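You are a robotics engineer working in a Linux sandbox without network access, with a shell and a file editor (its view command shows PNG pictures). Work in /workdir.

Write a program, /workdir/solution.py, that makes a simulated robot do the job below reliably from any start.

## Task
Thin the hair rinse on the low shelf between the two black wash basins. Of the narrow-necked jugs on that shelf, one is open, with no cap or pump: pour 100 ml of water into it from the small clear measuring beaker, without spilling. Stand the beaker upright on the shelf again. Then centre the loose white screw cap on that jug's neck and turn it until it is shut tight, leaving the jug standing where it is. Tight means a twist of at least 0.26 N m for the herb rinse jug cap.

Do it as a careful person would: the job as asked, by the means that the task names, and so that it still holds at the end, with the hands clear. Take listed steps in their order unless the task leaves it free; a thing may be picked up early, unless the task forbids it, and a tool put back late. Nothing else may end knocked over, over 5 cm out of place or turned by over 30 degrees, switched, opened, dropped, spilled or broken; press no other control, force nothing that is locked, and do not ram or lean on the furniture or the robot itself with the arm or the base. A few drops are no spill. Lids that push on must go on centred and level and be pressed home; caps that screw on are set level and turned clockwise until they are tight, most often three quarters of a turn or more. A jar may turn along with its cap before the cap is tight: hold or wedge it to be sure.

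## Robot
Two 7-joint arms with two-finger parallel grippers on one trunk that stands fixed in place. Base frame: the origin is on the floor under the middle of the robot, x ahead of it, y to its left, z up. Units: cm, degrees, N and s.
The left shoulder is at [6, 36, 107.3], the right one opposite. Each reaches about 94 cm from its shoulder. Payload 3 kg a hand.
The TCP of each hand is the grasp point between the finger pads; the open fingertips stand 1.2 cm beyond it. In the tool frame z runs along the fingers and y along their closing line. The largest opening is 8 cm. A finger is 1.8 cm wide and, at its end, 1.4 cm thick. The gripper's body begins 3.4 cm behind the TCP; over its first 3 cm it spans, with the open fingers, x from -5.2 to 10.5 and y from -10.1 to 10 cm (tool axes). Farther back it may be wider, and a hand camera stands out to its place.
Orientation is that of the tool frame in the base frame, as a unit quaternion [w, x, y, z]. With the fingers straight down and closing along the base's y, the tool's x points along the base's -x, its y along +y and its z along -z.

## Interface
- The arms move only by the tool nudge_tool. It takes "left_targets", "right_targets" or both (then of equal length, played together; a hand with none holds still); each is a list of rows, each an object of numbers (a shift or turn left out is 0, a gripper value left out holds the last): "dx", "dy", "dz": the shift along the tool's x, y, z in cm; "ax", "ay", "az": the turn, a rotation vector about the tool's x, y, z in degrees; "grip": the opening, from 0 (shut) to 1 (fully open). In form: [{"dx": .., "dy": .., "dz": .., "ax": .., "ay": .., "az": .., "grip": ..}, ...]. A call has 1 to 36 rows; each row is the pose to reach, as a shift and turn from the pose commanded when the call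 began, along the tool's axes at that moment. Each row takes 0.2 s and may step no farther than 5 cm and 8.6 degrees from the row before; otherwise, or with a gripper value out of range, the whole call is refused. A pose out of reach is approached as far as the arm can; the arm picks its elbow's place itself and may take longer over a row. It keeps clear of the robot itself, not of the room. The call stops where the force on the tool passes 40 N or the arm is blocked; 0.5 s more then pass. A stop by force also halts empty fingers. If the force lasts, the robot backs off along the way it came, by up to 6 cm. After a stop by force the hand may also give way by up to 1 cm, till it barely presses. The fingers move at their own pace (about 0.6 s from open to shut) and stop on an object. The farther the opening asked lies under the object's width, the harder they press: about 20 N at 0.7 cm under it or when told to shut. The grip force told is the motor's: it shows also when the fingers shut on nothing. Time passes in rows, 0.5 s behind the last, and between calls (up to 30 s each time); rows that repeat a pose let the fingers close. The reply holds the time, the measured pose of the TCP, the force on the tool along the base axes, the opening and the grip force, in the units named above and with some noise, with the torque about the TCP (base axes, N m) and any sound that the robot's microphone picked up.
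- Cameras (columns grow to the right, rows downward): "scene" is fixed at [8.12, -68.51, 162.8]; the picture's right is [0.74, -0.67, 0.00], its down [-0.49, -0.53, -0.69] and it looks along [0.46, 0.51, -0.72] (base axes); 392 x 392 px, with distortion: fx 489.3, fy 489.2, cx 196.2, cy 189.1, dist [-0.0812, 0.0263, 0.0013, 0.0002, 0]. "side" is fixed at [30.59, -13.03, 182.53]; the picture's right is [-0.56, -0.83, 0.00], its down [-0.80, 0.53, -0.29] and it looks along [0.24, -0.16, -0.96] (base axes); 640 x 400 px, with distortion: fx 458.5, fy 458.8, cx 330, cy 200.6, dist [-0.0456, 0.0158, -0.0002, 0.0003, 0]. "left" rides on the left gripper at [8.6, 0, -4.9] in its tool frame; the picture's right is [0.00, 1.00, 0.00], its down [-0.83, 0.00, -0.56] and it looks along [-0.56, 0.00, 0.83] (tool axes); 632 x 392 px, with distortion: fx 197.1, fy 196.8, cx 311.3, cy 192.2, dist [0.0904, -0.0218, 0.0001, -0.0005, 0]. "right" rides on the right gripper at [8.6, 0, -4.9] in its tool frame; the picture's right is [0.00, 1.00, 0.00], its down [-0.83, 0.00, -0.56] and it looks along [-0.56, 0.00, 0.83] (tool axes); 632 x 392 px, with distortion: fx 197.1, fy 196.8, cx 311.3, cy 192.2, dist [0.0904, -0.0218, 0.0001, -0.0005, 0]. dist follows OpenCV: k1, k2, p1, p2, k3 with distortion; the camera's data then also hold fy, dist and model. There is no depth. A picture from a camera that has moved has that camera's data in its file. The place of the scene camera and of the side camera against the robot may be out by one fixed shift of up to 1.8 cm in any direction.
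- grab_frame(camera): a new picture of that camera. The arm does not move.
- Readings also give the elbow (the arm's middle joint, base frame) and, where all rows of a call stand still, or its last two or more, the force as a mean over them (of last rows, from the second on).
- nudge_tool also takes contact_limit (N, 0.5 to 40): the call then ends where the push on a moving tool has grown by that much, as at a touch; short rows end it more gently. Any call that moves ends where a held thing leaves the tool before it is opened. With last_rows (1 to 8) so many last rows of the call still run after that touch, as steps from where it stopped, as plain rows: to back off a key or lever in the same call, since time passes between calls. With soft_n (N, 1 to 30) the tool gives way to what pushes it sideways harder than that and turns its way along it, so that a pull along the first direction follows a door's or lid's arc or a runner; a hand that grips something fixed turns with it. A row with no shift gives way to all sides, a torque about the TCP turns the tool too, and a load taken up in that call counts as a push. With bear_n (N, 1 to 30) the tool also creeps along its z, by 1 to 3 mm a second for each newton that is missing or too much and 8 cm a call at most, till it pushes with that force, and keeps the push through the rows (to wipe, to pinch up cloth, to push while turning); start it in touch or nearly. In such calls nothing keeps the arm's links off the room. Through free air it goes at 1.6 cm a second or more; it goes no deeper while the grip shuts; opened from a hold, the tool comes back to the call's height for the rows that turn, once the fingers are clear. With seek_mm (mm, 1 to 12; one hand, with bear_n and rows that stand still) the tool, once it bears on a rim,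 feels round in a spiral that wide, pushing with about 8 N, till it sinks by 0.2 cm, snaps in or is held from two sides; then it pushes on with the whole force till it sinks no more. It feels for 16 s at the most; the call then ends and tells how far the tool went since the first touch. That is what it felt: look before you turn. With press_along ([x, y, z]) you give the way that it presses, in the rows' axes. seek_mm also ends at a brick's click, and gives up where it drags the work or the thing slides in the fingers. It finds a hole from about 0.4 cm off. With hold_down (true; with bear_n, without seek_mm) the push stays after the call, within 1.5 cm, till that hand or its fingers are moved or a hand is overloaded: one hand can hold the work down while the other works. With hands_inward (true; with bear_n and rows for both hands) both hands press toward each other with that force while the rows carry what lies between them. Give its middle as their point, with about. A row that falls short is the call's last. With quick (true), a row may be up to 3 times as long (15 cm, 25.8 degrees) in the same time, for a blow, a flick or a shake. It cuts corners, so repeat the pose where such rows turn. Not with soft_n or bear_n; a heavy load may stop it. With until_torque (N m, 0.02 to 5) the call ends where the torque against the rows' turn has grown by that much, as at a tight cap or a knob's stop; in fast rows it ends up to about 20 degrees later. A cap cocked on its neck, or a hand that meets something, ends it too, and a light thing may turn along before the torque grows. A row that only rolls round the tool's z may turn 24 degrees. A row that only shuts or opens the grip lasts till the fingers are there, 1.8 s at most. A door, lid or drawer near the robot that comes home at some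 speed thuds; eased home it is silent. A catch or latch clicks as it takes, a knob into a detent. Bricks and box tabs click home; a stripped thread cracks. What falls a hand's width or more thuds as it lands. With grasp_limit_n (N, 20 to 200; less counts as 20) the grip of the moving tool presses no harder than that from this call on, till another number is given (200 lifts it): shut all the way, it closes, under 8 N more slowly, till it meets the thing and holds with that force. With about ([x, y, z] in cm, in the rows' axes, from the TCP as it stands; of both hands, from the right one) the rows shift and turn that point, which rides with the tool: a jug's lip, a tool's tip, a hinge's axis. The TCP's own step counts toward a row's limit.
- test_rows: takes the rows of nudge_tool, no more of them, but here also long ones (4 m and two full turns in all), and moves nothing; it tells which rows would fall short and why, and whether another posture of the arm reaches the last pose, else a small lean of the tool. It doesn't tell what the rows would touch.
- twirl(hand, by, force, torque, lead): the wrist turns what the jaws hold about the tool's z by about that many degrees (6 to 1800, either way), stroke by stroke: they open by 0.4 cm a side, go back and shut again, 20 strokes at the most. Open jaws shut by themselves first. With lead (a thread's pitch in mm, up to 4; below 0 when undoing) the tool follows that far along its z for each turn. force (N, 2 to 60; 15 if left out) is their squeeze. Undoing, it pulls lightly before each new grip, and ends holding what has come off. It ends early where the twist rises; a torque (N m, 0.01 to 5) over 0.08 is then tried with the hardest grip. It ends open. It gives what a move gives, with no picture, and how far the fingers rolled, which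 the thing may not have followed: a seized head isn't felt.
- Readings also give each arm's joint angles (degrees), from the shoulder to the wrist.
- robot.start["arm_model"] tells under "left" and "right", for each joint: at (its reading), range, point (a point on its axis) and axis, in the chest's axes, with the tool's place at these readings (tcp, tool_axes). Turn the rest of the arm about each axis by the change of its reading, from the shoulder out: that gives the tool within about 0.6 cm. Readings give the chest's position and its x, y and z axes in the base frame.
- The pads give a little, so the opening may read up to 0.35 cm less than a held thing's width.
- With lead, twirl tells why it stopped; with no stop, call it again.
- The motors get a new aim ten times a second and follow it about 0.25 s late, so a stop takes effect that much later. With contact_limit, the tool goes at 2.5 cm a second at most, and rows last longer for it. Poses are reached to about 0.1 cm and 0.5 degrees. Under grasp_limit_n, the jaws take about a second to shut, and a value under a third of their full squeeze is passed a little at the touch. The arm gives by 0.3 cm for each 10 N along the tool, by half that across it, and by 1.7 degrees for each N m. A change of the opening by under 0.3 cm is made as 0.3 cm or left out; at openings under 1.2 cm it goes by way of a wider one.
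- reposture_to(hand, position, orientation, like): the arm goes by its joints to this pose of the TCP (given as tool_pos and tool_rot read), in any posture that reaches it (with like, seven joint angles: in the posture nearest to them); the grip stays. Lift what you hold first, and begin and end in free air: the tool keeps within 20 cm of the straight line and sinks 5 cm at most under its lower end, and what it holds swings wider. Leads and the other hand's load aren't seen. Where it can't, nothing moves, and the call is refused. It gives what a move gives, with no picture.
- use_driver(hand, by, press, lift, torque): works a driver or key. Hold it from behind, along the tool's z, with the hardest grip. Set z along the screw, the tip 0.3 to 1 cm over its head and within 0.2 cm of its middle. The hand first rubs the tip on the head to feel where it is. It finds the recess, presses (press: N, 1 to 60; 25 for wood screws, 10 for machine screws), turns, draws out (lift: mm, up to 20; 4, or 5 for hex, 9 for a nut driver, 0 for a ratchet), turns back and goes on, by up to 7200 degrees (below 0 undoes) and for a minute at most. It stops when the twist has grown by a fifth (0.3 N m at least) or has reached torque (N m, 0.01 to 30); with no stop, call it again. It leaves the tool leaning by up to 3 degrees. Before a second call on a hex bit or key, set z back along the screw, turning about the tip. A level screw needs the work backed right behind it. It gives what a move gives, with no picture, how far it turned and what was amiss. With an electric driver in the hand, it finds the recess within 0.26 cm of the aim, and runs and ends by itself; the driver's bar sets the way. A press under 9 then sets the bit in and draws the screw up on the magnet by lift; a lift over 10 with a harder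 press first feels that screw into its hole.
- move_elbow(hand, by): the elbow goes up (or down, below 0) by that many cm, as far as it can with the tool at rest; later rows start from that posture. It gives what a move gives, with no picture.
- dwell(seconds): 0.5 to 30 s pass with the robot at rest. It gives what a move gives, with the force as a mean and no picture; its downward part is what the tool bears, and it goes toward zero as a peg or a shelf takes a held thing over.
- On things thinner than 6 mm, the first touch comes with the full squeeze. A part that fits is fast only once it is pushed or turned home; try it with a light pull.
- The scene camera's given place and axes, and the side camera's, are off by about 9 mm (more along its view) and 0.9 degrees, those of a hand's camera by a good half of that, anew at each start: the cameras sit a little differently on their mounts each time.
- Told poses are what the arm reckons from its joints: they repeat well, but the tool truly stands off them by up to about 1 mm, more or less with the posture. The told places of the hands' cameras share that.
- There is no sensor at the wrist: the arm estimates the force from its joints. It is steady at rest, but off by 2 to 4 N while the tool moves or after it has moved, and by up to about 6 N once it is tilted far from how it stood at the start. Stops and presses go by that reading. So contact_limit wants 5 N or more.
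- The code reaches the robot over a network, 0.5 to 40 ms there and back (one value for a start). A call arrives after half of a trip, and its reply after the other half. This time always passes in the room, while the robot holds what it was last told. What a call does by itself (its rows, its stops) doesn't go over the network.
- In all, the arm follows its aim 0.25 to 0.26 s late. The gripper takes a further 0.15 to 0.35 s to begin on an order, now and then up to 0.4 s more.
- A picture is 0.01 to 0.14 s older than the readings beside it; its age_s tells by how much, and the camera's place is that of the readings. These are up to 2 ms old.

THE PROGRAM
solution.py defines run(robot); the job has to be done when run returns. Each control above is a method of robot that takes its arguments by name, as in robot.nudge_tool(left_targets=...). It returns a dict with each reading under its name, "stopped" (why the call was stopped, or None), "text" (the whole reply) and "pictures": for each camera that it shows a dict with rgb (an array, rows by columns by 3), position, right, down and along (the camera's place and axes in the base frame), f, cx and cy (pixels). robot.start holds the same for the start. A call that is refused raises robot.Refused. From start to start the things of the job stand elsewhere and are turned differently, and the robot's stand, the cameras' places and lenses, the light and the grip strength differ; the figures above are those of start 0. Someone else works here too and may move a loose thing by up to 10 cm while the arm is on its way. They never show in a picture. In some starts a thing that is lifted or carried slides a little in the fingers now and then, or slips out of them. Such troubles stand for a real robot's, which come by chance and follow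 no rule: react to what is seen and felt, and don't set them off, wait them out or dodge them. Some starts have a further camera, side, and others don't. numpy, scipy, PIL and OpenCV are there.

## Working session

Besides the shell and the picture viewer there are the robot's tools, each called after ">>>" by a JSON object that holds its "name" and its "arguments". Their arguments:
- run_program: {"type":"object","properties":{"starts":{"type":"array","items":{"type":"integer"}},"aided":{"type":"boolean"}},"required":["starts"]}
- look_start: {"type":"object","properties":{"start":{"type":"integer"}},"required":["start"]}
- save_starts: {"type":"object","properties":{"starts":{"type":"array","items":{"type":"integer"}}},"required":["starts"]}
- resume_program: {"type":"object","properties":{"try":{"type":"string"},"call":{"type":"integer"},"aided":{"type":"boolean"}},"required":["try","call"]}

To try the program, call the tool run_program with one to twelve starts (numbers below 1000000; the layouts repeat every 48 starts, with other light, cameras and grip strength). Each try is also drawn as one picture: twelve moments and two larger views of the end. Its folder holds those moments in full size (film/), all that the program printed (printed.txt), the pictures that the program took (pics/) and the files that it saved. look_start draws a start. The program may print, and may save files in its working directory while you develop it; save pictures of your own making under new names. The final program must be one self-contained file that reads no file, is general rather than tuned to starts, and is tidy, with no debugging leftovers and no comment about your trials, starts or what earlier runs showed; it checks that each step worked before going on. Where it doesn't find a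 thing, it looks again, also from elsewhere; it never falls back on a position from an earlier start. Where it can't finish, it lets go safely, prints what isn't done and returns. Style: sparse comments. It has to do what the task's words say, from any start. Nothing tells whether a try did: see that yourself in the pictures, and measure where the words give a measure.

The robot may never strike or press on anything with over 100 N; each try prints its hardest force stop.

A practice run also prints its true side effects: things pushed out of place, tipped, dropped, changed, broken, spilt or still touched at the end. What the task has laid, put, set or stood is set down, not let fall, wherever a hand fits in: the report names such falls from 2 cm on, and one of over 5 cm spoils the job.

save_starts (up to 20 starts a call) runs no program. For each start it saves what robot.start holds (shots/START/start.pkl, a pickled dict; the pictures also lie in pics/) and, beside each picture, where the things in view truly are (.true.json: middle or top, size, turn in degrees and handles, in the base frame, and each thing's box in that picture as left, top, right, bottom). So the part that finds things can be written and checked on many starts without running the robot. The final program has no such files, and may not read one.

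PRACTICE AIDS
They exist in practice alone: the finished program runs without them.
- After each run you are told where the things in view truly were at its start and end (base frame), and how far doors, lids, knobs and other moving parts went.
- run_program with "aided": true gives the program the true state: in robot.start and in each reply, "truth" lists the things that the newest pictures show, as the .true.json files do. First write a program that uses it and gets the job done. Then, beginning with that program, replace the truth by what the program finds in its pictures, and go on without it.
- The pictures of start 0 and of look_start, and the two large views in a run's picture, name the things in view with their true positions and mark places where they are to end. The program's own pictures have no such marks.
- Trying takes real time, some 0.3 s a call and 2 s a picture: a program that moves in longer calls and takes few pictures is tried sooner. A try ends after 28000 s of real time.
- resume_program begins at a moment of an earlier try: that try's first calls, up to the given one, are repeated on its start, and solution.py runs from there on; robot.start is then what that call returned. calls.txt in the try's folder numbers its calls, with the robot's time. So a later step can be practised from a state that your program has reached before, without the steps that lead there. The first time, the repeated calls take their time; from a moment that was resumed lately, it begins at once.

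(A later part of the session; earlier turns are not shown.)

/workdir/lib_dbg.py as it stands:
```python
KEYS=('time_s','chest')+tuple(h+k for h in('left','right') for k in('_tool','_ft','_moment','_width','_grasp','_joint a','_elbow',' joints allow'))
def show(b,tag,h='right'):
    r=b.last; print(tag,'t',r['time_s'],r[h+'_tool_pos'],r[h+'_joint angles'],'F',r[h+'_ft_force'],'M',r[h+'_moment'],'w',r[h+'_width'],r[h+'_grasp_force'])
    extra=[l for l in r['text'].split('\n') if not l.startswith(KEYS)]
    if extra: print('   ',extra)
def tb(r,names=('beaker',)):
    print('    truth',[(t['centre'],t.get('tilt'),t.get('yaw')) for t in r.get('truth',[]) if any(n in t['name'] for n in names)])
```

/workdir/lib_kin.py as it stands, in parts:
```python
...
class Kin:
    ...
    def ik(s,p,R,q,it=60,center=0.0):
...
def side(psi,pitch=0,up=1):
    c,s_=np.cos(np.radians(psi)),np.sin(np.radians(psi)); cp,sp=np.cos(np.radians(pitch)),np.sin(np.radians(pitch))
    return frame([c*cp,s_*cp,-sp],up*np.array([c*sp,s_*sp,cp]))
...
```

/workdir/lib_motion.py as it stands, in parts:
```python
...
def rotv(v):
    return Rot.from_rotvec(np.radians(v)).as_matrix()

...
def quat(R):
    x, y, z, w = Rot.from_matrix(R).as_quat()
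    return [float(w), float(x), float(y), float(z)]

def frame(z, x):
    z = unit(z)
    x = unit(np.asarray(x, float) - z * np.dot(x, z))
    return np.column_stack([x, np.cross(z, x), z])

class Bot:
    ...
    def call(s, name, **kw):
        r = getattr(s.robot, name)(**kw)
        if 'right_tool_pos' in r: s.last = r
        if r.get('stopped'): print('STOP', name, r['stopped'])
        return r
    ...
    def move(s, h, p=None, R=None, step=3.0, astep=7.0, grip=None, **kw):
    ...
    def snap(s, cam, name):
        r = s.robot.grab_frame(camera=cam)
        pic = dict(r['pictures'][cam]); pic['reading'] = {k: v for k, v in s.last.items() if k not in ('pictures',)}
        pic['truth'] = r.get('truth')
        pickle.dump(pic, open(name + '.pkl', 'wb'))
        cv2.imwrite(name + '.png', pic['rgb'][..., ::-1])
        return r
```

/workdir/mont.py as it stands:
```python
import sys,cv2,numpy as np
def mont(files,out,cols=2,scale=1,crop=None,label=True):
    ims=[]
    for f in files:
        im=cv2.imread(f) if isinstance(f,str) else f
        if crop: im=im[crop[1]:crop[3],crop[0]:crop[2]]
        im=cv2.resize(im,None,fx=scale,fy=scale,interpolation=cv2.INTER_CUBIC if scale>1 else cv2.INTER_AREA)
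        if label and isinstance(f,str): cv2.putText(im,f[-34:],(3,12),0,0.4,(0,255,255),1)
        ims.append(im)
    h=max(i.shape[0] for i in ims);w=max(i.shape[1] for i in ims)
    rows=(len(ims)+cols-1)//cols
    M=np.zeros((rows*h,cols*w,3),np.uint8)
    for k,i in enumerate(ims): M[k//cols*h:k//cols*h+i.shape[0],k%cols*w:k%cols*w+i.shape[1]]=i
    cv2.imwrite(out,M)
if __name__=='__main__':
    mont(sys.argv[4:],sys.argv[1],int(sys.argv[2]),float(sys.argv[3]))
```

>>> {"name": "run_program", "arguments": {"starts": [0,3,12], "aided": true}}

```text
start 0: the program ran to its end; ended at 19 s after 22 calls; force stops 0; side effects: developer beaker is still touched; picture: runs/006_start0/film.png
truly, at the start (base frame, cm): measuring beaker middle [51.5, -20.0, 70.5], turned -178.0 degrees; herb rinse jug middle [66.6, -30.8, 78.9], turned -94.0 degrees; shampoo shelf top [63.0, -27.0, 65.5], turned -90.0 degrees; shampoo pump middle [69.4, -6.2, 100.0], slid to -0.0 (shut 0.0, open 1.8); yellow scrub sponge middle [75.5, -27.8, 124.8]; blue shampoo jug cap middle [66.7, -42.4, 91.7], turned -94.0 degrees; left bowl tap knob middle [67.5, 12.2, 93.0], turned to 0.0 degrees (shut 0.0, open 90.0); detangler jug cap middle [66.7, -18.8, 91.7], turned -98.0 degrees
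truly, at the end (base frame, cm): measuring beaker middle [51.5, -20.0, 78.5], turned -178.0 degrees; herb rinse jug middle [66.6, -30.8, 78.9], turned -94.0 degrees; shampoo shelf top [63.0, -27.0, 65.5], turned -90.0 degrees; detangler jug middle [66.6, -18.9, 78.9], turned -98.0 degrees; herb rinse jug cap middle [53.0, -29.0, 66.4], turned -90.0 degrees; detangler jug cap middle [66.7, -18.8, 91.7], turned -98.0 degrees; drain hair strainer middle [51.5, -3.7, 67.2], turned -90.0 degrees; shampoo pump jug middle [71.0, -5.0, 81.1], turned -52.0 degrees; frosted mixing jar middle [53.0, -46.5, 76.5], turned -90.0 degrees; blue shampoo jug middle [66.6, -42.5, 78.9], turned -94.0 degrees; blue shampoo jug cap middle [66.7, -42.4, 91.7], turned -94.0 degrees; shampoo pump middle [69.4, -6.2, 100.0], slid to -0.0 (shut 0.0, open 1.8); left bowl tap knob middle [67.5, 12.2, 93.0], turned to 0.0 degrees (shut 0.0, open 90.0); left spray head middle [52.3, 23.1, 68.8], turned -90.0 degrees
truly, parts that move: shampoo pump slides from 0 (shut) to 18 (open) mm: -0 at the start, -0 to -0 on the way, -0 at the end; left bowl tap knob turns from 0 (shut) to 90 (open) degrees: 0 at the start, 0 to 0 on the way, 0 at the end
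at t 8.5 [51.06, -19.89, 71.98] [61.2, 55.2, -15.0, 130.8, -108.7, 79.9, 8.8] F [-2.5, 1.0, 0.4] M [-0.16, 0.01, 0.02] w 8.0 0.0
shut t 10.5 [51.12, -19.81, 71.99] [61.2, 55.2, -15.0, 130.7, -108.8, 79.8, 8.5] F [-1.3, 1.5, 0.2] M [-0.06, 0.0, -0.11] w 6.4 20.1
    ['left_mean force: [0.01, -0.28, -0.72]', 'right_mean force: [-1.44, 1.47, 0.16]']
    truth [([51.5, -19.9, 70.5], 1, -178.0)]
lift t 11.6 [51.09, -19.87, 72.96] [61.4, 53.4, -15.4, 132.1, -109.1, 79.6, 8.1] F [-3.3, 0.8, -1.6] M [0.06, 0.09, -0.06] w 6.4 20.6
    truth [([51.5, -20.0, 71.5], 1, -178.0)]
lift t 12.8 [51.2, -19.9, 74.07] [61.6, 51.4, -15.9, 133.5, -109.6, 79.4, 7.6] F [-1.8, 1.8, -2.7] M [-0.02, -0.15, -0.11] w 6.4 19.8
    truth [([51.6, -20.0, 72.6], 1, -178.0)]
lift t 13.8 [51.11, -19.9, 74.94] [61.9, 49.8, -16.2, 134.6, -109.8, 79.3, 7.1] F [-2.6, 1.3, -2.8] M [0.0, -0.14, 0.04] w 6.4 19.8
    truth [([51.5, -20.0, 73.5], 1, -178.0)]
lift t 14.9 [51.11, -19.83, 76.06] [62.2, 47.8, -16.6, 136.0, -110.1, 79.2, 6.4] F [-3.1, 1.1, -3.0] M [0.08, -0.08, 0.0] w 6.4 19.8
    truth [([51.5, -20.0, 74.6], 1, -178.0)]
lift t 15.8 [51.11, -19.85, 76.97] [62.4, 46.1, -17.0, 137.1, -110.4, 79.1, 5.8] F [-1.9, 0.8, -2.4] M [0.04, -0.06, 0.02] w 6.4 20.2
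    truth [([51.5, -20.0, 75.5], 1, -178.0)]
lift t 17.0 [51.09, -19.89, 77.97] [62.6, 44.2, -17.5, 138.3, -110.7, 79.0, 5.2] F [-1.7, 1.5, -2.9] M [-0.02, -0.11, -0.02] w 6.4 20.1
    truth [([51.5, -20.0, 76.5], 1, -178.0)]
lift t 18.1 [51.14, -19.79, 79.03] [62.8, 42.2, -17.9, 139.4, -111.1, 78.8, 4.3] F [-2.0, 0.1, -2.2] M [0.04, 0.04, 0.06] w 6.4 19.9
    truth [([51.5, -19.9, 77.6], 1, -178.0)]
lift t 19.1 [51.13, -19.92, 80.0] [63.0, 40.4, -18.4, 140.5, -111.5, 78.7, 3.7] F [-1.4, 0.8, -2.4] M [-0.04, -0.06, -0.03] w 6.4 19.6
    truth [([51.5, -20.0, 78.5], 1, -178.0)]

start 3: the program ran to its end; ended at 18 s after 22 calls; force stops 0; side effects: developer beaker is still touched; picture: runs/006_start3/film.png
truly, at the start (base frame, cm): measuring beaker middle [53.9, -19.0, 70.5], turned -81.0 degrees; herb rinse jug middle [66.1, -30.8, 78.9], turned -94.0 degrees; shampoo shelf top [63.0, -27.0, 65.5], turned -90.0 degrees; shampoo pump middle [68.9, -6.2, 100.0], slid to -0.0 (shut 0.0, open 1.8); left bowl tap knob middle [67.5, 12.2, 93.0], turned to 0.0 degrees (shut 0.0, open 90.0); detangler jug cap middle [66.2, -18.8, 91.7], turned -98.0 degrees; yellow scrub sponge middle [75.5, -27.8, 124.8]; blue shampoo jug cap middle [66.2, -42.4, 91.7], turned -94.0 degrees
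truly, at the end (base frame, cm): measuring beaker middle [53.8, -19.1, 78.4], turned -82.0 degrees; herb rinse jug middle [66.1, -30.8, 78.9], turned -94.0 degrees; shampoo shelf top [63.0, -27.0, 65.5], turned -90.0 degrees; detangler jug middle [66.1, -18.9, 78.9], turned -98.0 degrees; herb rinse jug cap middle [53.0, -29.0, 66.4], turned -90.0 degrees; detangler jug cap middle [66.2, -18.8, 91.7], turned -98.0 degrees; drain hair strainer middle [51.0, -3.7, 67.2], turned -90.0 degrees; shampoo pump jug middle [70.5, -5.0, 81.1], turned -52.0 degrees; blue shampoo jug middle [66.1, -42.5, 78.9], turned -94.0 degrees; frosted mixing jar middle [52.5, -46.5, 76.5], turned -90.0 degrees; shampoo pump middle [68.9, -6.2, 100.0], slid to -0.0 (shut 0.0, open 1.8); blue shampoo jug cap middle [66.2, -42.4, 91.7], turned -94.0 degrees; left bowl tap knob middle [67.5, 12.2, 93.0], turned to 0.0 degrees (shut 0.0, open 90.0); left spray head middle [52.3, 23.1, 68.8], turned -90.0 degrees; left spray hose middle [58.1, 37.0, 80.7]
truly, parts that move: shampoo pump slides from 0 (shut) to 18 (open) mm: -0 at the start, -0 to -0 on the way, -0 at the end; left bowl tap knob turns from 0 (shut) to 90 (open) degrees: 0 at the start, 0 to 0 on the way, 0 at the end
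at t 8.5 [53.62, -18.86, 72.04] [59.3, 55.7, -15.5, 127.3, -110.5, 78.6, 6.4] F [2.5, 0.6, -2.5] M [0.23, -0.14, -0.13] w 8.01 0.0
shut t 10.1 [53.53, -18.85, 72.05] [59.4, 55.7, -15.5, 127.4, -110.6, 78.7, 6.5] F [1.9, 1.0, -1.3] M [0.26, -0.06, -0.12] w 6.36 21.0
    ['left_mean force: [0.2, -0.1, -1.55]', 'right_mean force: [2.01, 0.79, -1.52]']
    truth [([53.9, -19.0, 70.5], 0, -81.0)]
lift t 11.0 [53.55, -18.79, 72.99] [59.7, 54.3, -15.7, 128.2, -110.1, 78.9, 5.7] F [3.1, -1.6, -2.6] M [0.19, 0.02, 0.04] w 6.36 20.8
    truth [([53.9, -19.0, 71.5], 0, -82.0)]
lift t 12.2 [53.59, -18.85, 74.04] [59.7, 52.1, -16.1, 129.7, -110.7, 78.2, 5.3] F [1.5, -0.4, -3.3] M [0.14, -0.05, -0.08] w 6.36 20.9
    truth [([53.9, -19.0, 72.5], 0, -82.0)]
lift t 13.1 [53.51, -18.94, 74.95] [60.1, 50.4, -16.7, 131.3, -111.6, 77.9, 4.7] F [1.5, -0.2, -3.9] M [0.13, 0.0, -0.02] w 6.36 20.9
    truth [([53.9, -19.1, 73.4], 1, -81.0)]
lift t 14.3 [53.48, -18.86, 76.04] [60.4, 48.8, -16.8, 132.2, -111.0, 78.3, 4.2] F [2.5, -0.3, -1.7] M [0.19, 0.13, 0.04] w 6.36 20.2
    truth [([53.8, -19.0, 74.5], 0, -82.0)]
lift t 15.2 [53.52, -18.81, 76.99] [60.7, 47.1, -17.4, 133.3, -111.9, 78.2, 3.9] F [1.5, -1.3, -2.7] M [0.2, 0.11, 0.09] w 6.36 20.9
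    truth [([53.9, -19.0, 75.5], 0, -81.0)]
lift t 16.4 [53.61, -18.9, 77.96] [60.6, 45.0, -17.7, 134.4, -112.0, 77.5, 3.0] F [3.1, 0.6, -2.9] M [0.07, -0.03, -0.28] w 6.36 20.8
    truth [([53.9, -19.1, 76.4], 0, -82.0)]
lift t 17.5 [53.48, -18.86, 79.03] [61.1, 43.4, -18.1, 135.6, -112.1, 77.8, 2.4] F [2.6, -0.3, -2.4] M [0.18, -0.06, -0.02] w 6.36 20.7
    truth [([53.8, -19.0, 77.5], 0, -82.0)]
lift t 18.5 [53.46, -18.88, 79.97] [61.3, 41.6, -18.5, 136.7, -112.4, 77.7, 1.7] F [3.0, -0.7, -3.1] M [0.16, -0.14, -0.02] w 6.36 20.9
    truth [([53.8, -19.1, 78.4], 0, -82.0)]

start 12: the program ran to its end; ended at 19 s after 22 calls; force stops 0; side effects: developer beaker is still touched; picture: runs/006_start12/film.png
truly, at the start (base frame, cm): measuring beaker middle [57.7, -18.5, 70.5], turned 169.0 degrees; herb rinse jug middle [72.4, -30.8, 78.9], turned -94.0 degrees; shampoo shelf top [68.0, -27.0, 65.5], turned -90.0 degrees; shampoo pump middle [75.2, -6.2, 100.0], slid to -0.0 (shut 0.0, open 1.8); left bowl tap knob middle [72.5, 12.2, 93.0], turned to 0.0 degrees (shut 0.0, open 90.0); yellow scrub sponge middle [80.5, -27.8, 124.8]; detangler jug cap middle [72.5, -18.8, 91.7], turned -98.0 degrees
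truly, at the end (base frame, cm): measuring beaker middle [57.6, -18.5, 78.4], turned 169.0 degrees; herb rinse jug middle [72.4, -30.8, 78.9], turned -94.0 degrees; shampoo shelf top [68.0, -27.0, 65.5], turned -90.0 degrees; detangler jug middle [72.4, -18.9, 78.9], turned -98.0 degrees; herb rinse jug cap middle [58.0, -29.0, 66.4], turned -90.0 degrees; detangler jug cap middle [72.5, -18.8, 91.7], turned -98.0 degrees; drain hair strainer middle [57.3, -3.7, 67.2], turned -90.0 degrees; shampoo pump jug middle [76.8, -5.0, 81.1], turned -52.0 degrees; frosted mixing jar middle [58.8, -46.5, 76.5], turned -90.0 degrees; blue shampoo jug middle [72.4, -42.5, 78.9], turned -94.0 degrees; shampoo pump middle [75.2, -6.2, 100.0], slid to -0.0 (shut 0.0, open 1.8); blue shampoo jug cap middle [72.5, -42.4, 91.7], turned -94.0 degrees; left bowl tap knob middle [72.5, 12.2, 93.0], turned to 0.0 degrees (shut 0.0, open 90.0); left spray head middle [57.3, 23.1, 68.8], turned -90.0 degrees
truly, parts that move: shampoo pump slides from 0 (shut) to 18 (open) mm: -0 at the start, -0 to -0 on the way, -0 at the end; left bowl tap knob turns from 0 (shut) to 90 (open) degrees: 0 at the start, 0 to 0 on the way, 0 at the end
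at t 8.7 [57.33, -18.39, 72.06] [56.1, 56.8, -16.3, 122.5, -113.6, 76.6, 3.9] F [2.4, -2.9, -1.7] M [0.14, -0.04, 0.22] w 8.0 0.1
shut t 10.2 [57.34, -18.39, 72.07] [56.1, 56.7, -16.3, 122.5, -113.6, 76.5, 3.4] F [2.7, -3.4, -2.1] M [0.12, -0.02, 0.24] w 6.29 43.6
    ['left_mean force: [0.05, 1.35, 1.61]', 'right_mean force: [2.75, -3.3, -2.05]']
    truth [([57.7, -18.5, 70.5], 0, 169.0)]
lift t 11.2 [57.33, -18.41, 72.91] [56.3, 55.6, -16.4, 123.2, -113.1, 76.8, 3.3] F [2.3, -3.8, -4.3] M [0.13, -0.1, 0.25] w 6.29 44.2
    truth [([57.7, -18.5, 71.4], 1, 168.0)]
lift t 12.3 [57.31, -18.34, 74.04] [56.7, 53.7, -16.8, 124.6, -113.3, 76.7, 2.8] F [3.3, -5.0, -4.1] M [0.22, -0.18, 0.36] w 6.29 44.1
    truth [([57.7, -18.4, 72.5], 1, 168.0)]
lift t 13.3 [57.35, -18.35, 75.0] [57.0, 52.1, -17.3, 125.9, -114.1, 76.4, 2.7] F [2.1, -3.3, -4.8] M [0.05, -0.32, 0.27] w 6.29 43.9
    truth [([57.7, -18.5, 73.4], 1, 169.0)]
lift t 14.5 [57.27, -18.42, 75.99] [57.1, 50.0, -17.7, 127.4, -114.6, 75.8, 2.2] F [3.3, -2.4, -5.1] M [0.15, -0.27, 0.17] w 6.29 43.5
    truth [([57.6, -18.5, 74.4], 0, 169.0)]
lift t 15.7 [57.33, -18.31, 77.03] [57.4, 48.6, -18.0, 128.0, -114.1, 76.0, 1.3] F [2.6, -2.0, -3.9] M [0.22, -0.26, 0.14] w 6.29 43.9
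    truth [([57.7, -18.4, 75.5], 1, 168.0)]
lift t 16.6 [57.39, -18.39, 77.99] [57.6, 46.9, -18.4, 129.1, -114.5, 75.8, 0.7] F [2.5, -1.6, -3.4] M [0.19, -0.16, -0.02] w 6.29 44.0
    truth [([57.7, -18.5, 76.4], 1, 168.0)]
lift t 17.8 [57.31, -18.36, 79.02] [57.9, 45.1, -18.8, 130.3, -114.8, 75.6, 0.1] F [3.2, -1.9, -2.8] M [0.27, -0.1, 0.0] w 6.29 43.6
    truth [([57.7, -18.5, 77.5], 1, 168.0)]
lift t 18.8 [57.29, -18.37, 79.98] [58.0, 43.1, -19.3, 131.6, -115.8, 74.9, -0.4] F [3.0, -3.4, -3.3] M [0.12, -0.17, 0.26] w 6.29 43.9
    truth [([57.6, -18.5, 78.4], 0, 169.0)]
```

```bash
cd /workdir; cat > ex2.py <<'E'
def run(robot):
    b = Bot(robot); K=Kin('right',robot.start)
    T = {t['name']: t for t in robot.start['truth']}
    J = np.array(T['herb rinse jug']['centre']); B = np.array(T['measuring beaker']['centre'])
    N=np.array([J[0]+.1,J[1]+.1,92.3])
    b.move('left', b.pose('left')[0] + [-8, 25, 0])
    psi=-20; R=side(psi); z=R[:,2]; e=0.4; d=3.5
    G=np.array([B[0],B[1],75.5-d])-e*z
    p=G-8*z+[0,0,14]
    q,ok=K.ik(p,R,[60,55,-15,130,-110,80,10],60,.5)
    b.call('reposture_to',hand='right',position=p.tolist(),orientation=quat(R),like=q.tolist())
    b.move('right',G-4*z+[0,0,2],R)
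    b.move('right',G,R,step=1)
    b.call('nudge_tool',right_targets=[{'grip':0}]*3); b.snap('right','b4')
    b.move('right',G+[0,0,6],R,step=.5); show(b,'lift'); tb(b.snap('right','b5'))
    if b.last['right_width']<6: return
    lip=np.array([d,0,e+3.25])
    def pose(t,h,back):
        Rt=side(psi,t); return N+[0,0,h]-back*z-Rt@lip,Rt
    b.move('right',G+[0,0,18],side(psi,15),step=1.5)
    p,Rt=pose(30,5,7); b.move('right',p,Rt,step=1.5); show(b,'near'); tb(b.snap('right','b6'))
    b.move('left',N+[-4,25,16],frame([0,-.35,-1],[0,1,0])); show(b,'left','left')
    p,Rt=pose(38,2.5,.6); b.move('right',p,Rt,step=1); show(b,'over'); tb(b.snap('right','b7')); b.snap('left','l7')
    for t in range(44,73,3):
        p,Rt=pose(t,np.interp(t,[40,55,70],[2,1.3,1.0]),.6); b.move('right',p,Rt,astep=.5); show(b,f'tilt{t}')
        tb(b.snap('right',f'r{t}')); b.snap('left',f'l{t}')
    b.call('dwell',seconds=3); b.snap('right','r99'); b.snap('left','l99')
    p,Rt=pose(38,2.5,.6); b.move('right',p,Rt,astep=3); b.snap('right','r100')
    p,Rt=pose(30,5,7); b.move('right',p,Rt,step=1.5)
    b.move('right',G+[0,0,18],side(psi,15),step=1.5)
    b.move('right',G+[0,0,2],R,step=1.5); tb(b.snap('right','c0'))
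    b.move('right',G+[0,0,-.5],R,step=.3,contact_limit=6); show(b,'down')
    b.call('nudge_tool',right_targets=[{'grip':1}]*3)
    b.move('right',G-4*z+[0,0,2],R,step=1); b.snap('right','c1')
E
cat lib_motion.py lib_kin.py lib_dbg.py ex2.py > solution.py
```

```text
(no output)
```

>>> {"name": "run_program", "arguments": {"starts": [0], "aided": true}}

```text
start 0: the program ran to its end; ended at 61 s after 58 calls; force stops 0; side effects: none; picture: runs/007_start0/film.png
truly, at the start (base frame, cm): measuring beaker middle [51.5, -20.0, 70.5], turned -178.0 degrees; herb rinse jug middle [66.6, -30.8, 78.9], turned -94.0 degrees; shampoo shelf top [63.0, -27.0, 65.5], turned -90.0 degrees; shampoo pump middle [69.4, -6.2, 100.0], slid to -0.0 (shut 0.0, open 1.8); yellow scrub sponge middle [75.5, -27.8, 124.8]; blue shampoo jug cap middle [66.7, -42.4, 91.7], turned -94.0 degrees; left bowl tap knob middle [67.5, 12.2, 93.0], turned to 0.0 degrees (shut 0.0, open 90.0); detangler jug cap middle [66.7, -18.8, 91.7], turned -98.0 degrees
truly, at the end (base frame, cm): measuring beaker middle [51.8, -20.1, 70.5], turned -168.0 degrees; herb rinse jug middle [66.6, -30.8, 78.9], turned -94.0 degrees; shampoo shelf top [63.0, -27.0, 65.5], turned -90.0 degrees; shampoo pump middle [69.4, -6.2, 100.0], slid to -0.0 (shut 0.0, open 1.8); herb rinse jug cap middle [53.0, -29.0, 66.4], turned -90.0 degrees; drain hair strainer middle [51.5, -3.7, 67.2], turned -90.0 degrees; detangler jug middle [66.6, -18.9, 78.9], turned -98.0 degrees; detangler jug cap middle [66.7, -18.8, 91.7], turned -98.0 degrees; left bowl tap knob middle [67.5, 12.2, 93.0], turned to 0.0 degrees (shut 0.0, open 90.0); shampoo pump jug middle [71.0, -5.0, 81.1],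 turned -52.0 degrees; frosted mixing jar middle [53.0, -46.5, 76.5], turned -90.0 degrees; yellow scrub sponge middle [75.5, -27.8, 124.8]; blue shampoo jug middle [66.6, -42.5, 78.9], turned -94.0 degrees; blue shampoo jug cap middle [66.7, -42.4, 91.7], turned -94.0 degrees; left spray head middle [52.3, 23.1, 68.8], turned -90.0 degrees
truly, parts that move: shampoo pump slides from 0 (shut) to 18 (open) mm: -0 at the start, -0 to -0 on the way, -0 at the end; left bowl tap knob turns from 0 (shut) to 90 (open) degrees: 0 at the start, 0 to 0 on the way, 0 at the end
 134.3, -117.3, 19.2, -39.0] F [-1.5, 0.6, -2.3] M [-0.1, -0.13, 0.03] w 6.41 20.1
    truth [([60.8, -28.6, 92.8], 38, -172.0)]
tilt44 t 25.8 [61.49, -28.75, 94.17] [45.7, 10.5, -40.9, 133.6, -104.4, 13.4, -52.2] F [-1.5, 0.6, -3.0] M [-0.12, -0.21, -0.13] w 6.41 19.7
    truth [([60.7, -28.6, 92.7], 44, -171.0)]
tilt47 t 27.8 [61.37, -28.77, 94.26] [45.1, 10.2, -41.3, 134.3, -96.1, 11.3, -61.0] F [-2.4, 1.0, -2.0] M [-0.05, -0.16, 0.04] w 6.41 19.7
    truth [([60.5, -28.5, 92.9], 47, -169.0)]
tilt50 t 29.7 [61.36, -28.75, 94.41] [44.1, 9.8, -41.0, 135.2, -85.9, 9.7, -71.5] F [-2.3, 0.1, -2.8] M [-0.15, -0.13, 0.09] w 6.41 20.2
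    truth [([60.5, -28.5, 93.0], 50, -168.0)]
tilt53 t 31.5 [61.48, -28.88, 94.45] [42.4, 9.4, -39.4, 136.3, -74.2, 9.3, -83.6] F [-2.1, 0.9, -3.5] M [-0.11, -0.26, 0.16] w 6.41 19.8
    truth [([60.5, -28.6, 93.1], 53, -166.0)]
tilt56 t 33.3 [61.46, -28.76, 94.69] [40.5, 8.4, -37.0, 137.3, -64.1, 9.8, -93.7] F [-1.1, 0.0, -2.8] M [0.03, -0.03, 0.06] w 6.41 20.1
    truth [([60.4, -28.5, 93.4], 56, -164.0)]
tilt59 t 35.3 [61.6, -28.82, 94.81] [37.5, 7.8, -32.9, 137.8, -49.8, 11.8, -107.0] F [-1.2, 0.5, -2.1] M [-0.09, -0.03, 0.11] w 6.41 20.1
    truth [([60.5, -28.5, 93.6], 59, -162.0)]
tilt62 t 37.0 [61.59, -28.87, 95.01] [35.1, 7.1, -29.9, 138.3, -39.8, 12.8, -116.4] F [-1.6, 0.3, -3.4] M [-0.1, -0.24, 0.05] w 6.41 20.4
    truth [([60.4, -28.5, 93.8], 62, -159.0)]
tilt65 t 39.0 [61.72, -28.87, 95.32] [33.2, 6.7, -26.8, 137.3, -30.3, 16.7, -125.4] F [-0.7, 1.7, -2.4] M [-0.11, -0.03, 0.09] w 6.4 19.4
    truth [([60.5, -28.5, 94.2], 65, -156.0)]
tilt68 t 40.8 [61.81, -28.89, 95.36] [31.8, 6.8, -24.7, 136.2, -23.0, 19.5, -131.5] F [-2.6, 2.0, -1.9] M [-0.17, -0.29, -0.03] w 6.4 19.9
    truth [([60.5, -28.5, 94.3], 68, -153.0)]
tilt71 t 42.6 [61.85, -28.95, 95.61] [30.4, 6.8, -22.8, 135.0, -16.1, 22.8, -137.8] F [-1.0, 1.5, -2.3] M [-0.21, -0.28, 0.01] w 6.4 19.6
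    truth [([60.5, -28.5, 94.6], 71, -149.0)]
    truth [([51.9, -20.1, 72.5], 2, -168.0)]
STOP nudge_tool stopped in row 9 (right hand): the force on the tool changed by as much as was asked; the commanded pose now lies on the row's line, as far along as the tool got
down t 58.0 [51.15, -19.84, 72.04] [63.4, 55.9, -16.8, 130.5, -107.8, 78.6, 9.3] F [-1.6, 1.9, -0.5] M [-0.16, -0.09, -0.03] w 6.15 19.3
    ["stopped in row 9 (right hand): the force on the tool changed by as much as was asked; the commanded pose now lies on the row's line, as far along as the tool got"]
```

```bash
cd /workdir; python3 -c "
from mont import mont
d='runs/007_start0/'
mont([d+n+'.png' for n in ['b4','b7','r50','r56','r59','r62','r68','r71','r99','r100','c0','c1']],'v/a.png',4,1.1,crop=(140,70,480,392))
mont([d+n+'.png' for n in ['l7','l62','l68','l99']],'v/b.png',2,1.2)
"
```

```text
(no output)
```

View /workdir/v/a.png

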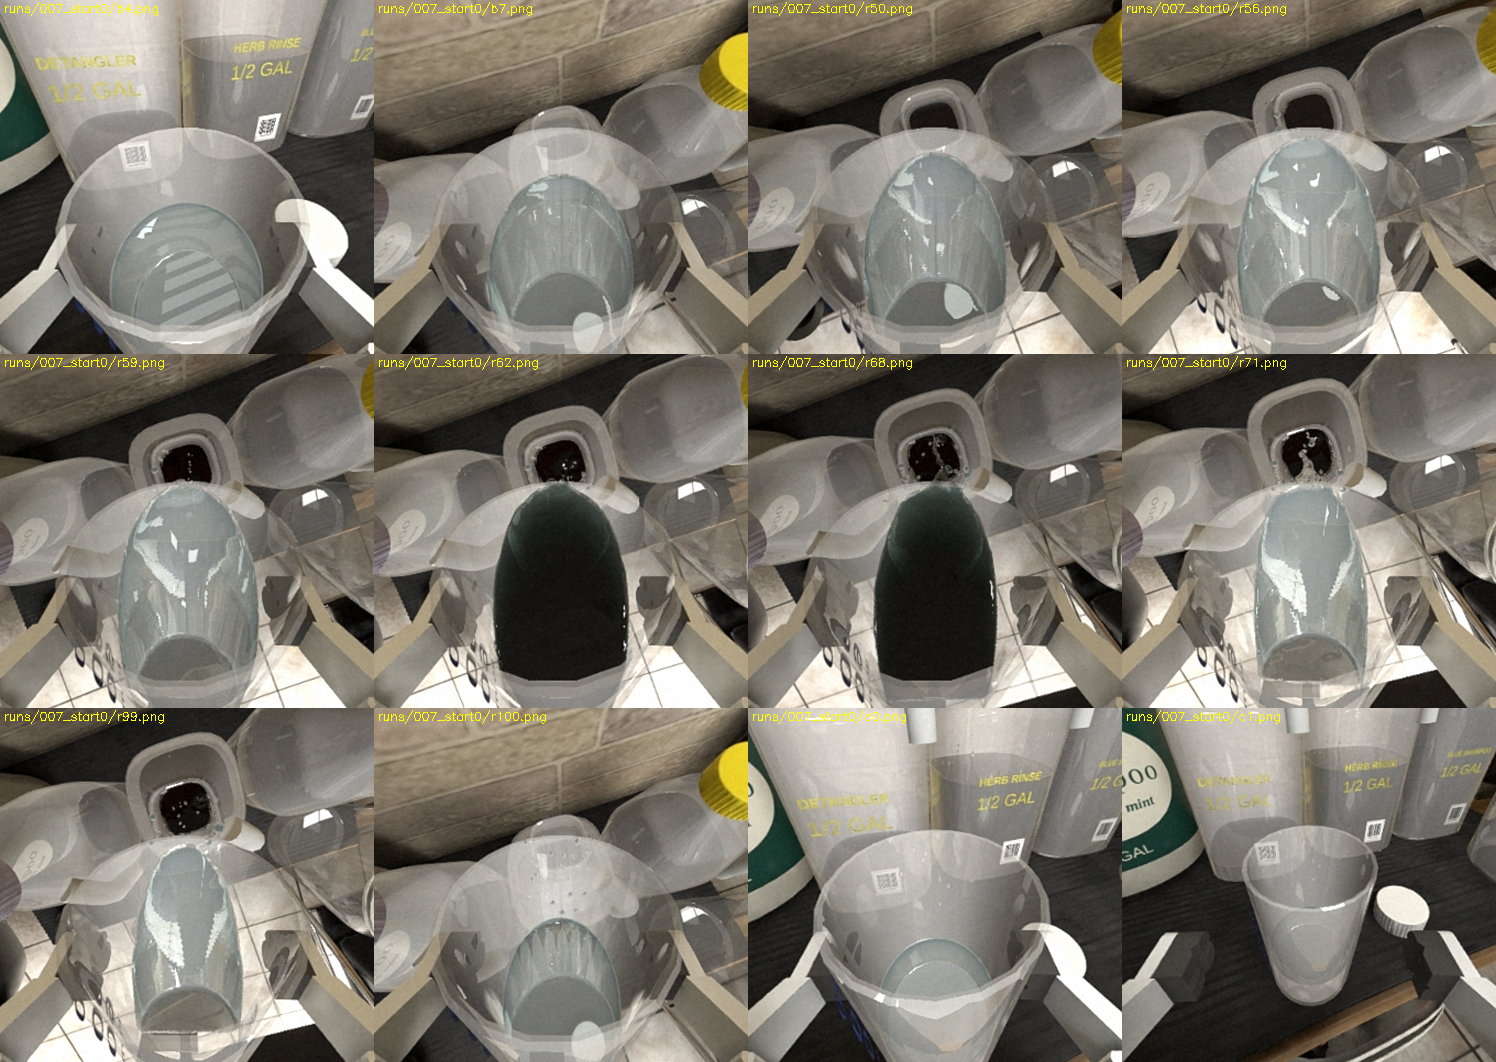

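View /workdir/v/b.png

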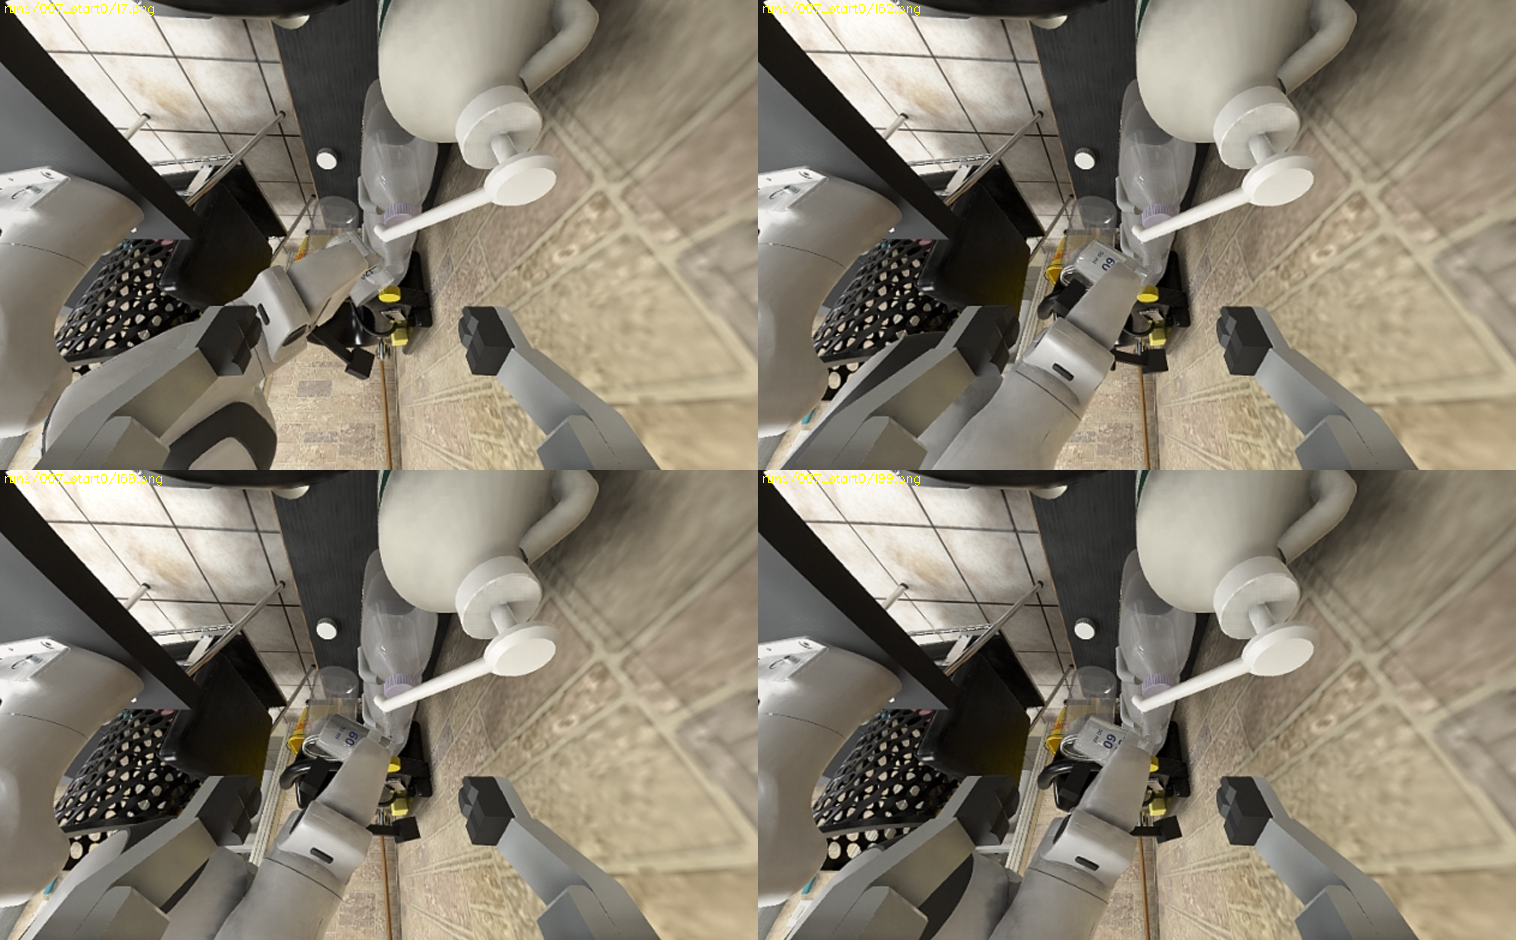

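```bash
cd /workdir; cat >> lib_kin.py <<'E'
def down(yaw=0,lean=(0,0)):
    return rotv([lean[0],lean[1],0])@rotv([0,0,yaw])@frame([0,0,-1],[-1,0,0])
E
cat > ex4.py <<'E'
def run(robot):
    b = Bot(robot)
    T = {t['name']: t for t in robot.start['truth']}
    J = np.array(T['herb rinse jug']['centre']); B = np.array(T['measuring beaker']['centre'])
    N=np.array([J[0]+.1,J[1]+.05,92.3])
    b.move('left', b.pose('left')[0] + [-8, 25, 0])
    views=[([-12,0,16],down()),([-8,2,12],down(45)),([-3,6,9],down(90)),([-12,0,10],down(30,(-25,0))),([-14,0,8],down(0,(0,-20))),([-12,0,10],down(-30,(25,0))),([-3,-6,9],down(-90)),([-8,-2,12],down(-45)),([-6,0,7],down())]
    for i,(o,R) in enumerate(views):
        b.move('right',N+o,R); b.call('dwell',seconds=.5); r=b.snap('right',f's{i}'); show(b,f's{i}')
        for t in r['truth']: T[t['name']]=t
    C=np.array(T['herb rinse jug cap']['centre'])
    b.move('right',[C[0]-2,C[1]+1,99],down())
    b.move('right',[C[0]-1,C[1]+1,76],down()); b.snap('right','c0')
    b.move('right',[C[0],C[1],71],down(),step=1); b.snap('right','c1')
    b.move('right',[C[0],C[1],67.0],down(),step=.5,contact_limit=8); show(b,'at'); b.snap('right','c2')
    b.call('nudge_tool',right_targets=[{'grip':0}]*2); show(b,'shut'); b.snap('right','c3')
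    b.move('right',[C[0],C[1],71],down(),step=.5)
    b.move('right',[C[0],C[1]+1,96],down(),step=1.5); tb(b.snap('right','c4'),['herb'])
    b.move('right',N+[0,0,2.5],down(),step=1); b.move('right',N+[0,0,2.5],down()); show(b,'over'); tb(b.snap('right','c5'),['herb'])
    b.move('right',N+[0,0,-.6],down(),step=.15,contact_limit=6); show(b,'on'); tb(b.snap('right','c6'),['herb'])
    b.call('nudge_tool',right_targets=[{}]*5,bear_n=10); show(b,'bear'); tb(b.snap('right','c7'),['herb'])
    b.call('twirl',hand='right',by=720,force=15,torque=0.4,lead=3); show(b,'twirl'); tb(b.snap('right','c8'),['herb'])
E
cat lib_motion.py lib_kin.py lib_dbg.py ex4.py > solution.py
```

```text
(no output)
```

>>> {"name": "run_program", "arguments": {"starts": [4], "aided": true}}

```text
start 4: the program ran to its end; ended at 108 s after 49 calls; force stops 0; side effects: none; picture: runs/008_start4/film.png
truly, at the start (base frame, cm): measuring beaker middle [55.7, -13.7, 70.5], turned 2.0 degrees; herb rinse jug middle [72.4, -31.5, 78.9], turned -94.0 degrees; shampoo shelf top [68.0, -27.0, 65.5], turned -90.0 degrees; shampoo pump middle [75.2, -6.9, 100.0], slid to -0.0 (shut 0.0, open 1.8); left bowl tap knob middle [72.5, 12.2, 93.0], turned to 0.0 degrees (shut 0.0, open 90.0); detangler jug cap middle [72.5, -19.5, 91.7], turned -98.0 degrees; blue shampoo jug cap middle [72.5, -43.1, 91.7], turned -94.0 degrees; yellow scrub sponge middle [80.5, -27.8, 124.8]; frosted mixing jar middle [58.8, -47.2, 76.5], turned -90.0 degrees
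truly, at the end (base frame, cm): measuring beaker middle [55.7, -13.7, 70.5], turned 2.0 degrees; herb rinse jug middle [72.9, -31.6, 78.9], turned -16.0 degrees; shampoo shelf top [68.0, -27.0, 65.5], turned -90.0 degrees; herb rinse jug cap middle [72.8, -31.5, 91.7], turned 81.0 degrees; blue shampoo jug cap middle [72.5, -43.1, 91.7], turned -94.0 degrees; detangler jug cap middle [72.6, -19.5, 91.7], turned -97.0 degrees; detangler jug middle [72.5, -19.5, 78.9], turned -97.0 degrees; blue shampoo jug middle [72.4, -43.2, 78.9], turned -94.0 degrees; shampoo pump middle [75.2, -6.9, 100.0], slid to -0.0 (shut 0.0, open 1.8); frosted mixing jar middle [58.8, -47.2, 76.5], turned -90.0 degrees; shampoo pump jug middle [76.8, -5.6, 81.1], turned -52.0 degrees; yellow scrub sponge middle [80.5, -27.8, 124.8]; drain hair strainer middle [57.3, -4.4, 67.2], turned -90.0 degrees; left bowl tap knob middle [72.5, 12.2, 93.0], turned to 0.0 degrees (shut 0.0, open 90.0); left spray hose middle [63.1, 37.0, 80.7]; right spray hose middle [63.1, -73.5, 80.7]
truly, parts that move: shampoo pump slides from 0 (shut) to 18 (open) mm: -0 at the start, -0 to -0 on the way, -0 at the end; left bowl tap knob turns from 0 (shut) to 90 (open) degrees: 0 at the start, 0 to 0 on the way, 0 at the end
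[0.1, 2.0, 1.6] M [-0.28, -0.03, 0.14] w 8.0 0.0
    ['left_mean force: [-0.86, -0.68, 0.16]', 'right_mean force: [0.08, 1.92, 1.47]']
s7 t 28.1 [64.5, -33.47, 104.34] [0.6, 7.8, 1.9, 112.9, -0.1, 59.1, 47.6] F [-1.0, 0.0, 1.7] M [-0.15, -0.36, -0.02] w 8.0 0.0
    ['left_mean force: [-0.76, -0.52, 0.14]', 'right_mean force: [-0.86, 0.0, 1.66]']
s8 t 31.1 [66.52, -31.47, 99.3] [-1.2, 14.8, 5.8, 111.1, -2.0, 54.5, 5.8] F [0.5, 0.2, 0.6] M [-0.24, -0.08, -0.03] w 8.0 0.1
    ['left_mean force: [-0.57, -0.69, 0.03]', 'right_mean force: [0.41, 0.24, 0.69]']
at t 38.6 [57.97, -28.97, 66.99] [3.2, 45.1, 2.9, 123.7, -10.8, 11.6, 15.9] F [-1.3, -0.8, 1.6] M [-0.03, -0.17, 0.08] w 8.0 0.0
shut t 40.4 [57.97, -29.0, 66.99] [3.2, 45.1, 2.8, 123.7, -10.8, 11.5, 16.0] F [-1.4, -1.0, 2.0] M [0.0, -0.18, 0.07] w 4.13 30.6
    ['left_mean force: [-0.3, -0.95, -0.57]', 'right_mean force: [-1.33, -0.93, 1.99]']
    truth [([72.4, -31.5, 78.9], 0, -94.0), ([57.9, -28.0, 95.5], 0, -90.0)]
over t 51.2 [72.55, -31.51, 94.75] [-2.8, 28.1, 7.7, 98.0, -4.5, 54.5, 7.0] F [-0.2, 0.3, 0.5] M [-0.2, -0.17, -0.01] w 4.13 30.7
    truth [([72.4, -31.5, 78.9], 0, -94.0), ([72.6, -31.5, 94.2], 0, -90.0)]
STOP nudge_tool stopped in row 17 (right hand): the force on the tool changed by as much as was asked; the commanded pose now lies on the row's line, as far along as the tool got
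on t 55.1 [72.48, -31.43, 92.61] [-2.8, 29.7, 7.6, 98.9, -4.7, 52.0, 6.6] F [0.0, -2.0, 0.5] M [0.12, 0.0, -0.04] w 4.13 31.2
    ["stopped in row 17 (right hand): the force on the tool changed by as much as was asked; the commanded pose now lies on the row's line, as far along as the tool got"]
    truth [([72.4, -31.5, 78.9], 0, -94.0), ([72.5, -31.4, 92.0], 0, -90.0)]
bear t 56.7 [72.46, -31.43, 92.61] [-2.9, 29.5, 7.7, 99.3, -4.6, 51.3, 6.6] F [-1.9, -1.8, 10.0] M [0.01, 0.18, -0.05] w 4.13 30.9
    ['left_mean force: [-2.2, -1.05, -0.46]', 'right_mean force: [-1.84, -1.78, 8.86]']
    truth [([72.4, -31.5, 78.9], 0, -94.0), ([72.5, -31.4, 92.0], 0, -90.0)]
STOP twirl the twist at the wrist rose to the torque asked for
twirl t 108.2 [72.77, -31.63, 92.33] [-3.6, 30.1, 8.4, 98.9, -5.2, 51.1, -22.2] F [0.5, -1.3, 1.5] M [0.01, -0.1, 0.07] w 6.4 0.0
    ['left_mean force: [-1.48, -0.43, -0.41]', 'right_mean force: [0.64, -0.98, 1.41]', 'fingers rolled: 509.0', 'strokes: 6', 'stopped: the twist at the wrist rose to the torque asked for']
    truth [([72.9, -31.6, 78.9], 0, -16.0), ([72.8, -31.5, 91.7], 0, 81.0)]
```

```bash
cd /workdir; python3 -c "
from mont import mont
d='runs/008_start4/'
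mont([d+n+'.png' for n in ['s0','s1','s2','s3','s4','s5','s6','s7','s8','c1','c3','c5']],'v/a.png',3,0.8)
"; cut -c1-150 runs/008_start4/printed.txt | grep -v mean | head -9
```

```text
s0 t 5.9 [60.49, -31.45, 108.32] [-11.4, -0.7, 16.1, 117.5, 0.2, 63.1, 4.6] F [1.4, 0.7, 0.7] M [-0.35, -0.02, -0.11] w 8.0 0.0
s1 t 8.9 [64.46, -29.43, 104.29] [-10.6, 8.8, 17.8, 112.0, -3.1, 59.7, -36.4] F [1.5, 0.3, 1.2] M [0.0, -0.02, 0.02] w 8.0 0.0
s2 t 11.9 [69.55, -25.5, 101.34] [-10.2, 20.8, 22.2, 100.8, -9.1, 60.0, -75.0] F [0.9, 1.3, 1.3] M [-0.22, 0.02, 0.17] w 8.0 0.1
s3 t 15.6 [60.48, -31.43, 102.26] [-1.4, 5.9, 13.7, 119.1, -29.0, 63.8, -2.7] F [-0.5, 0.3, -1.2] M [-0.13, -0.22, -0.05] w 8.0 0.2
s4 t 18.6 [58.54, -31.44, 100.3] [-4.5, -5.2, 9.6, 142.5, -2.3, 22.8, 7.1] F [-1.7, -1.2, 1.3] M [-0.1, -0.11, -0.05] w 8.0 0.1
s5 t 21.6 [60.49, -31.45, 102.29] [-6.4, 3.7, 4.5, 122.6, 29.6, 58.1, 11.1] F [0.4, -1.2, 0.6] M [-0.06, -0.05, -0.11] w 8.0 0.1
s6 t 25.2 [69.45, -37.4, 101.23] [1.8, 18.1, -3.4, 103.0, 1.1, 59.2, 88.1] F [0.1, 2.0, 1.6] M [-0.28, -0.03, 0.14] w 8.0 0.0
s7 t 28.1 [64.5, -33.47, 104.34] [0.6, 7.8, 1.9, 112.9, -0.1, 59.1, 47.6] F [-1.0, 0.0, 1.7] M [-0.15, -0.36, -0.02] w 8.0 0.0
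s8 t 31.1 [66.52, -31.47, 99.3] [-1.2, 14.8, 5.8, 111.1, -2.0, 54.5, 5.8] F [0.5, 0.2, 0.6] M [-0.24, -0.08, -0.03] w 8.0 0.1
```

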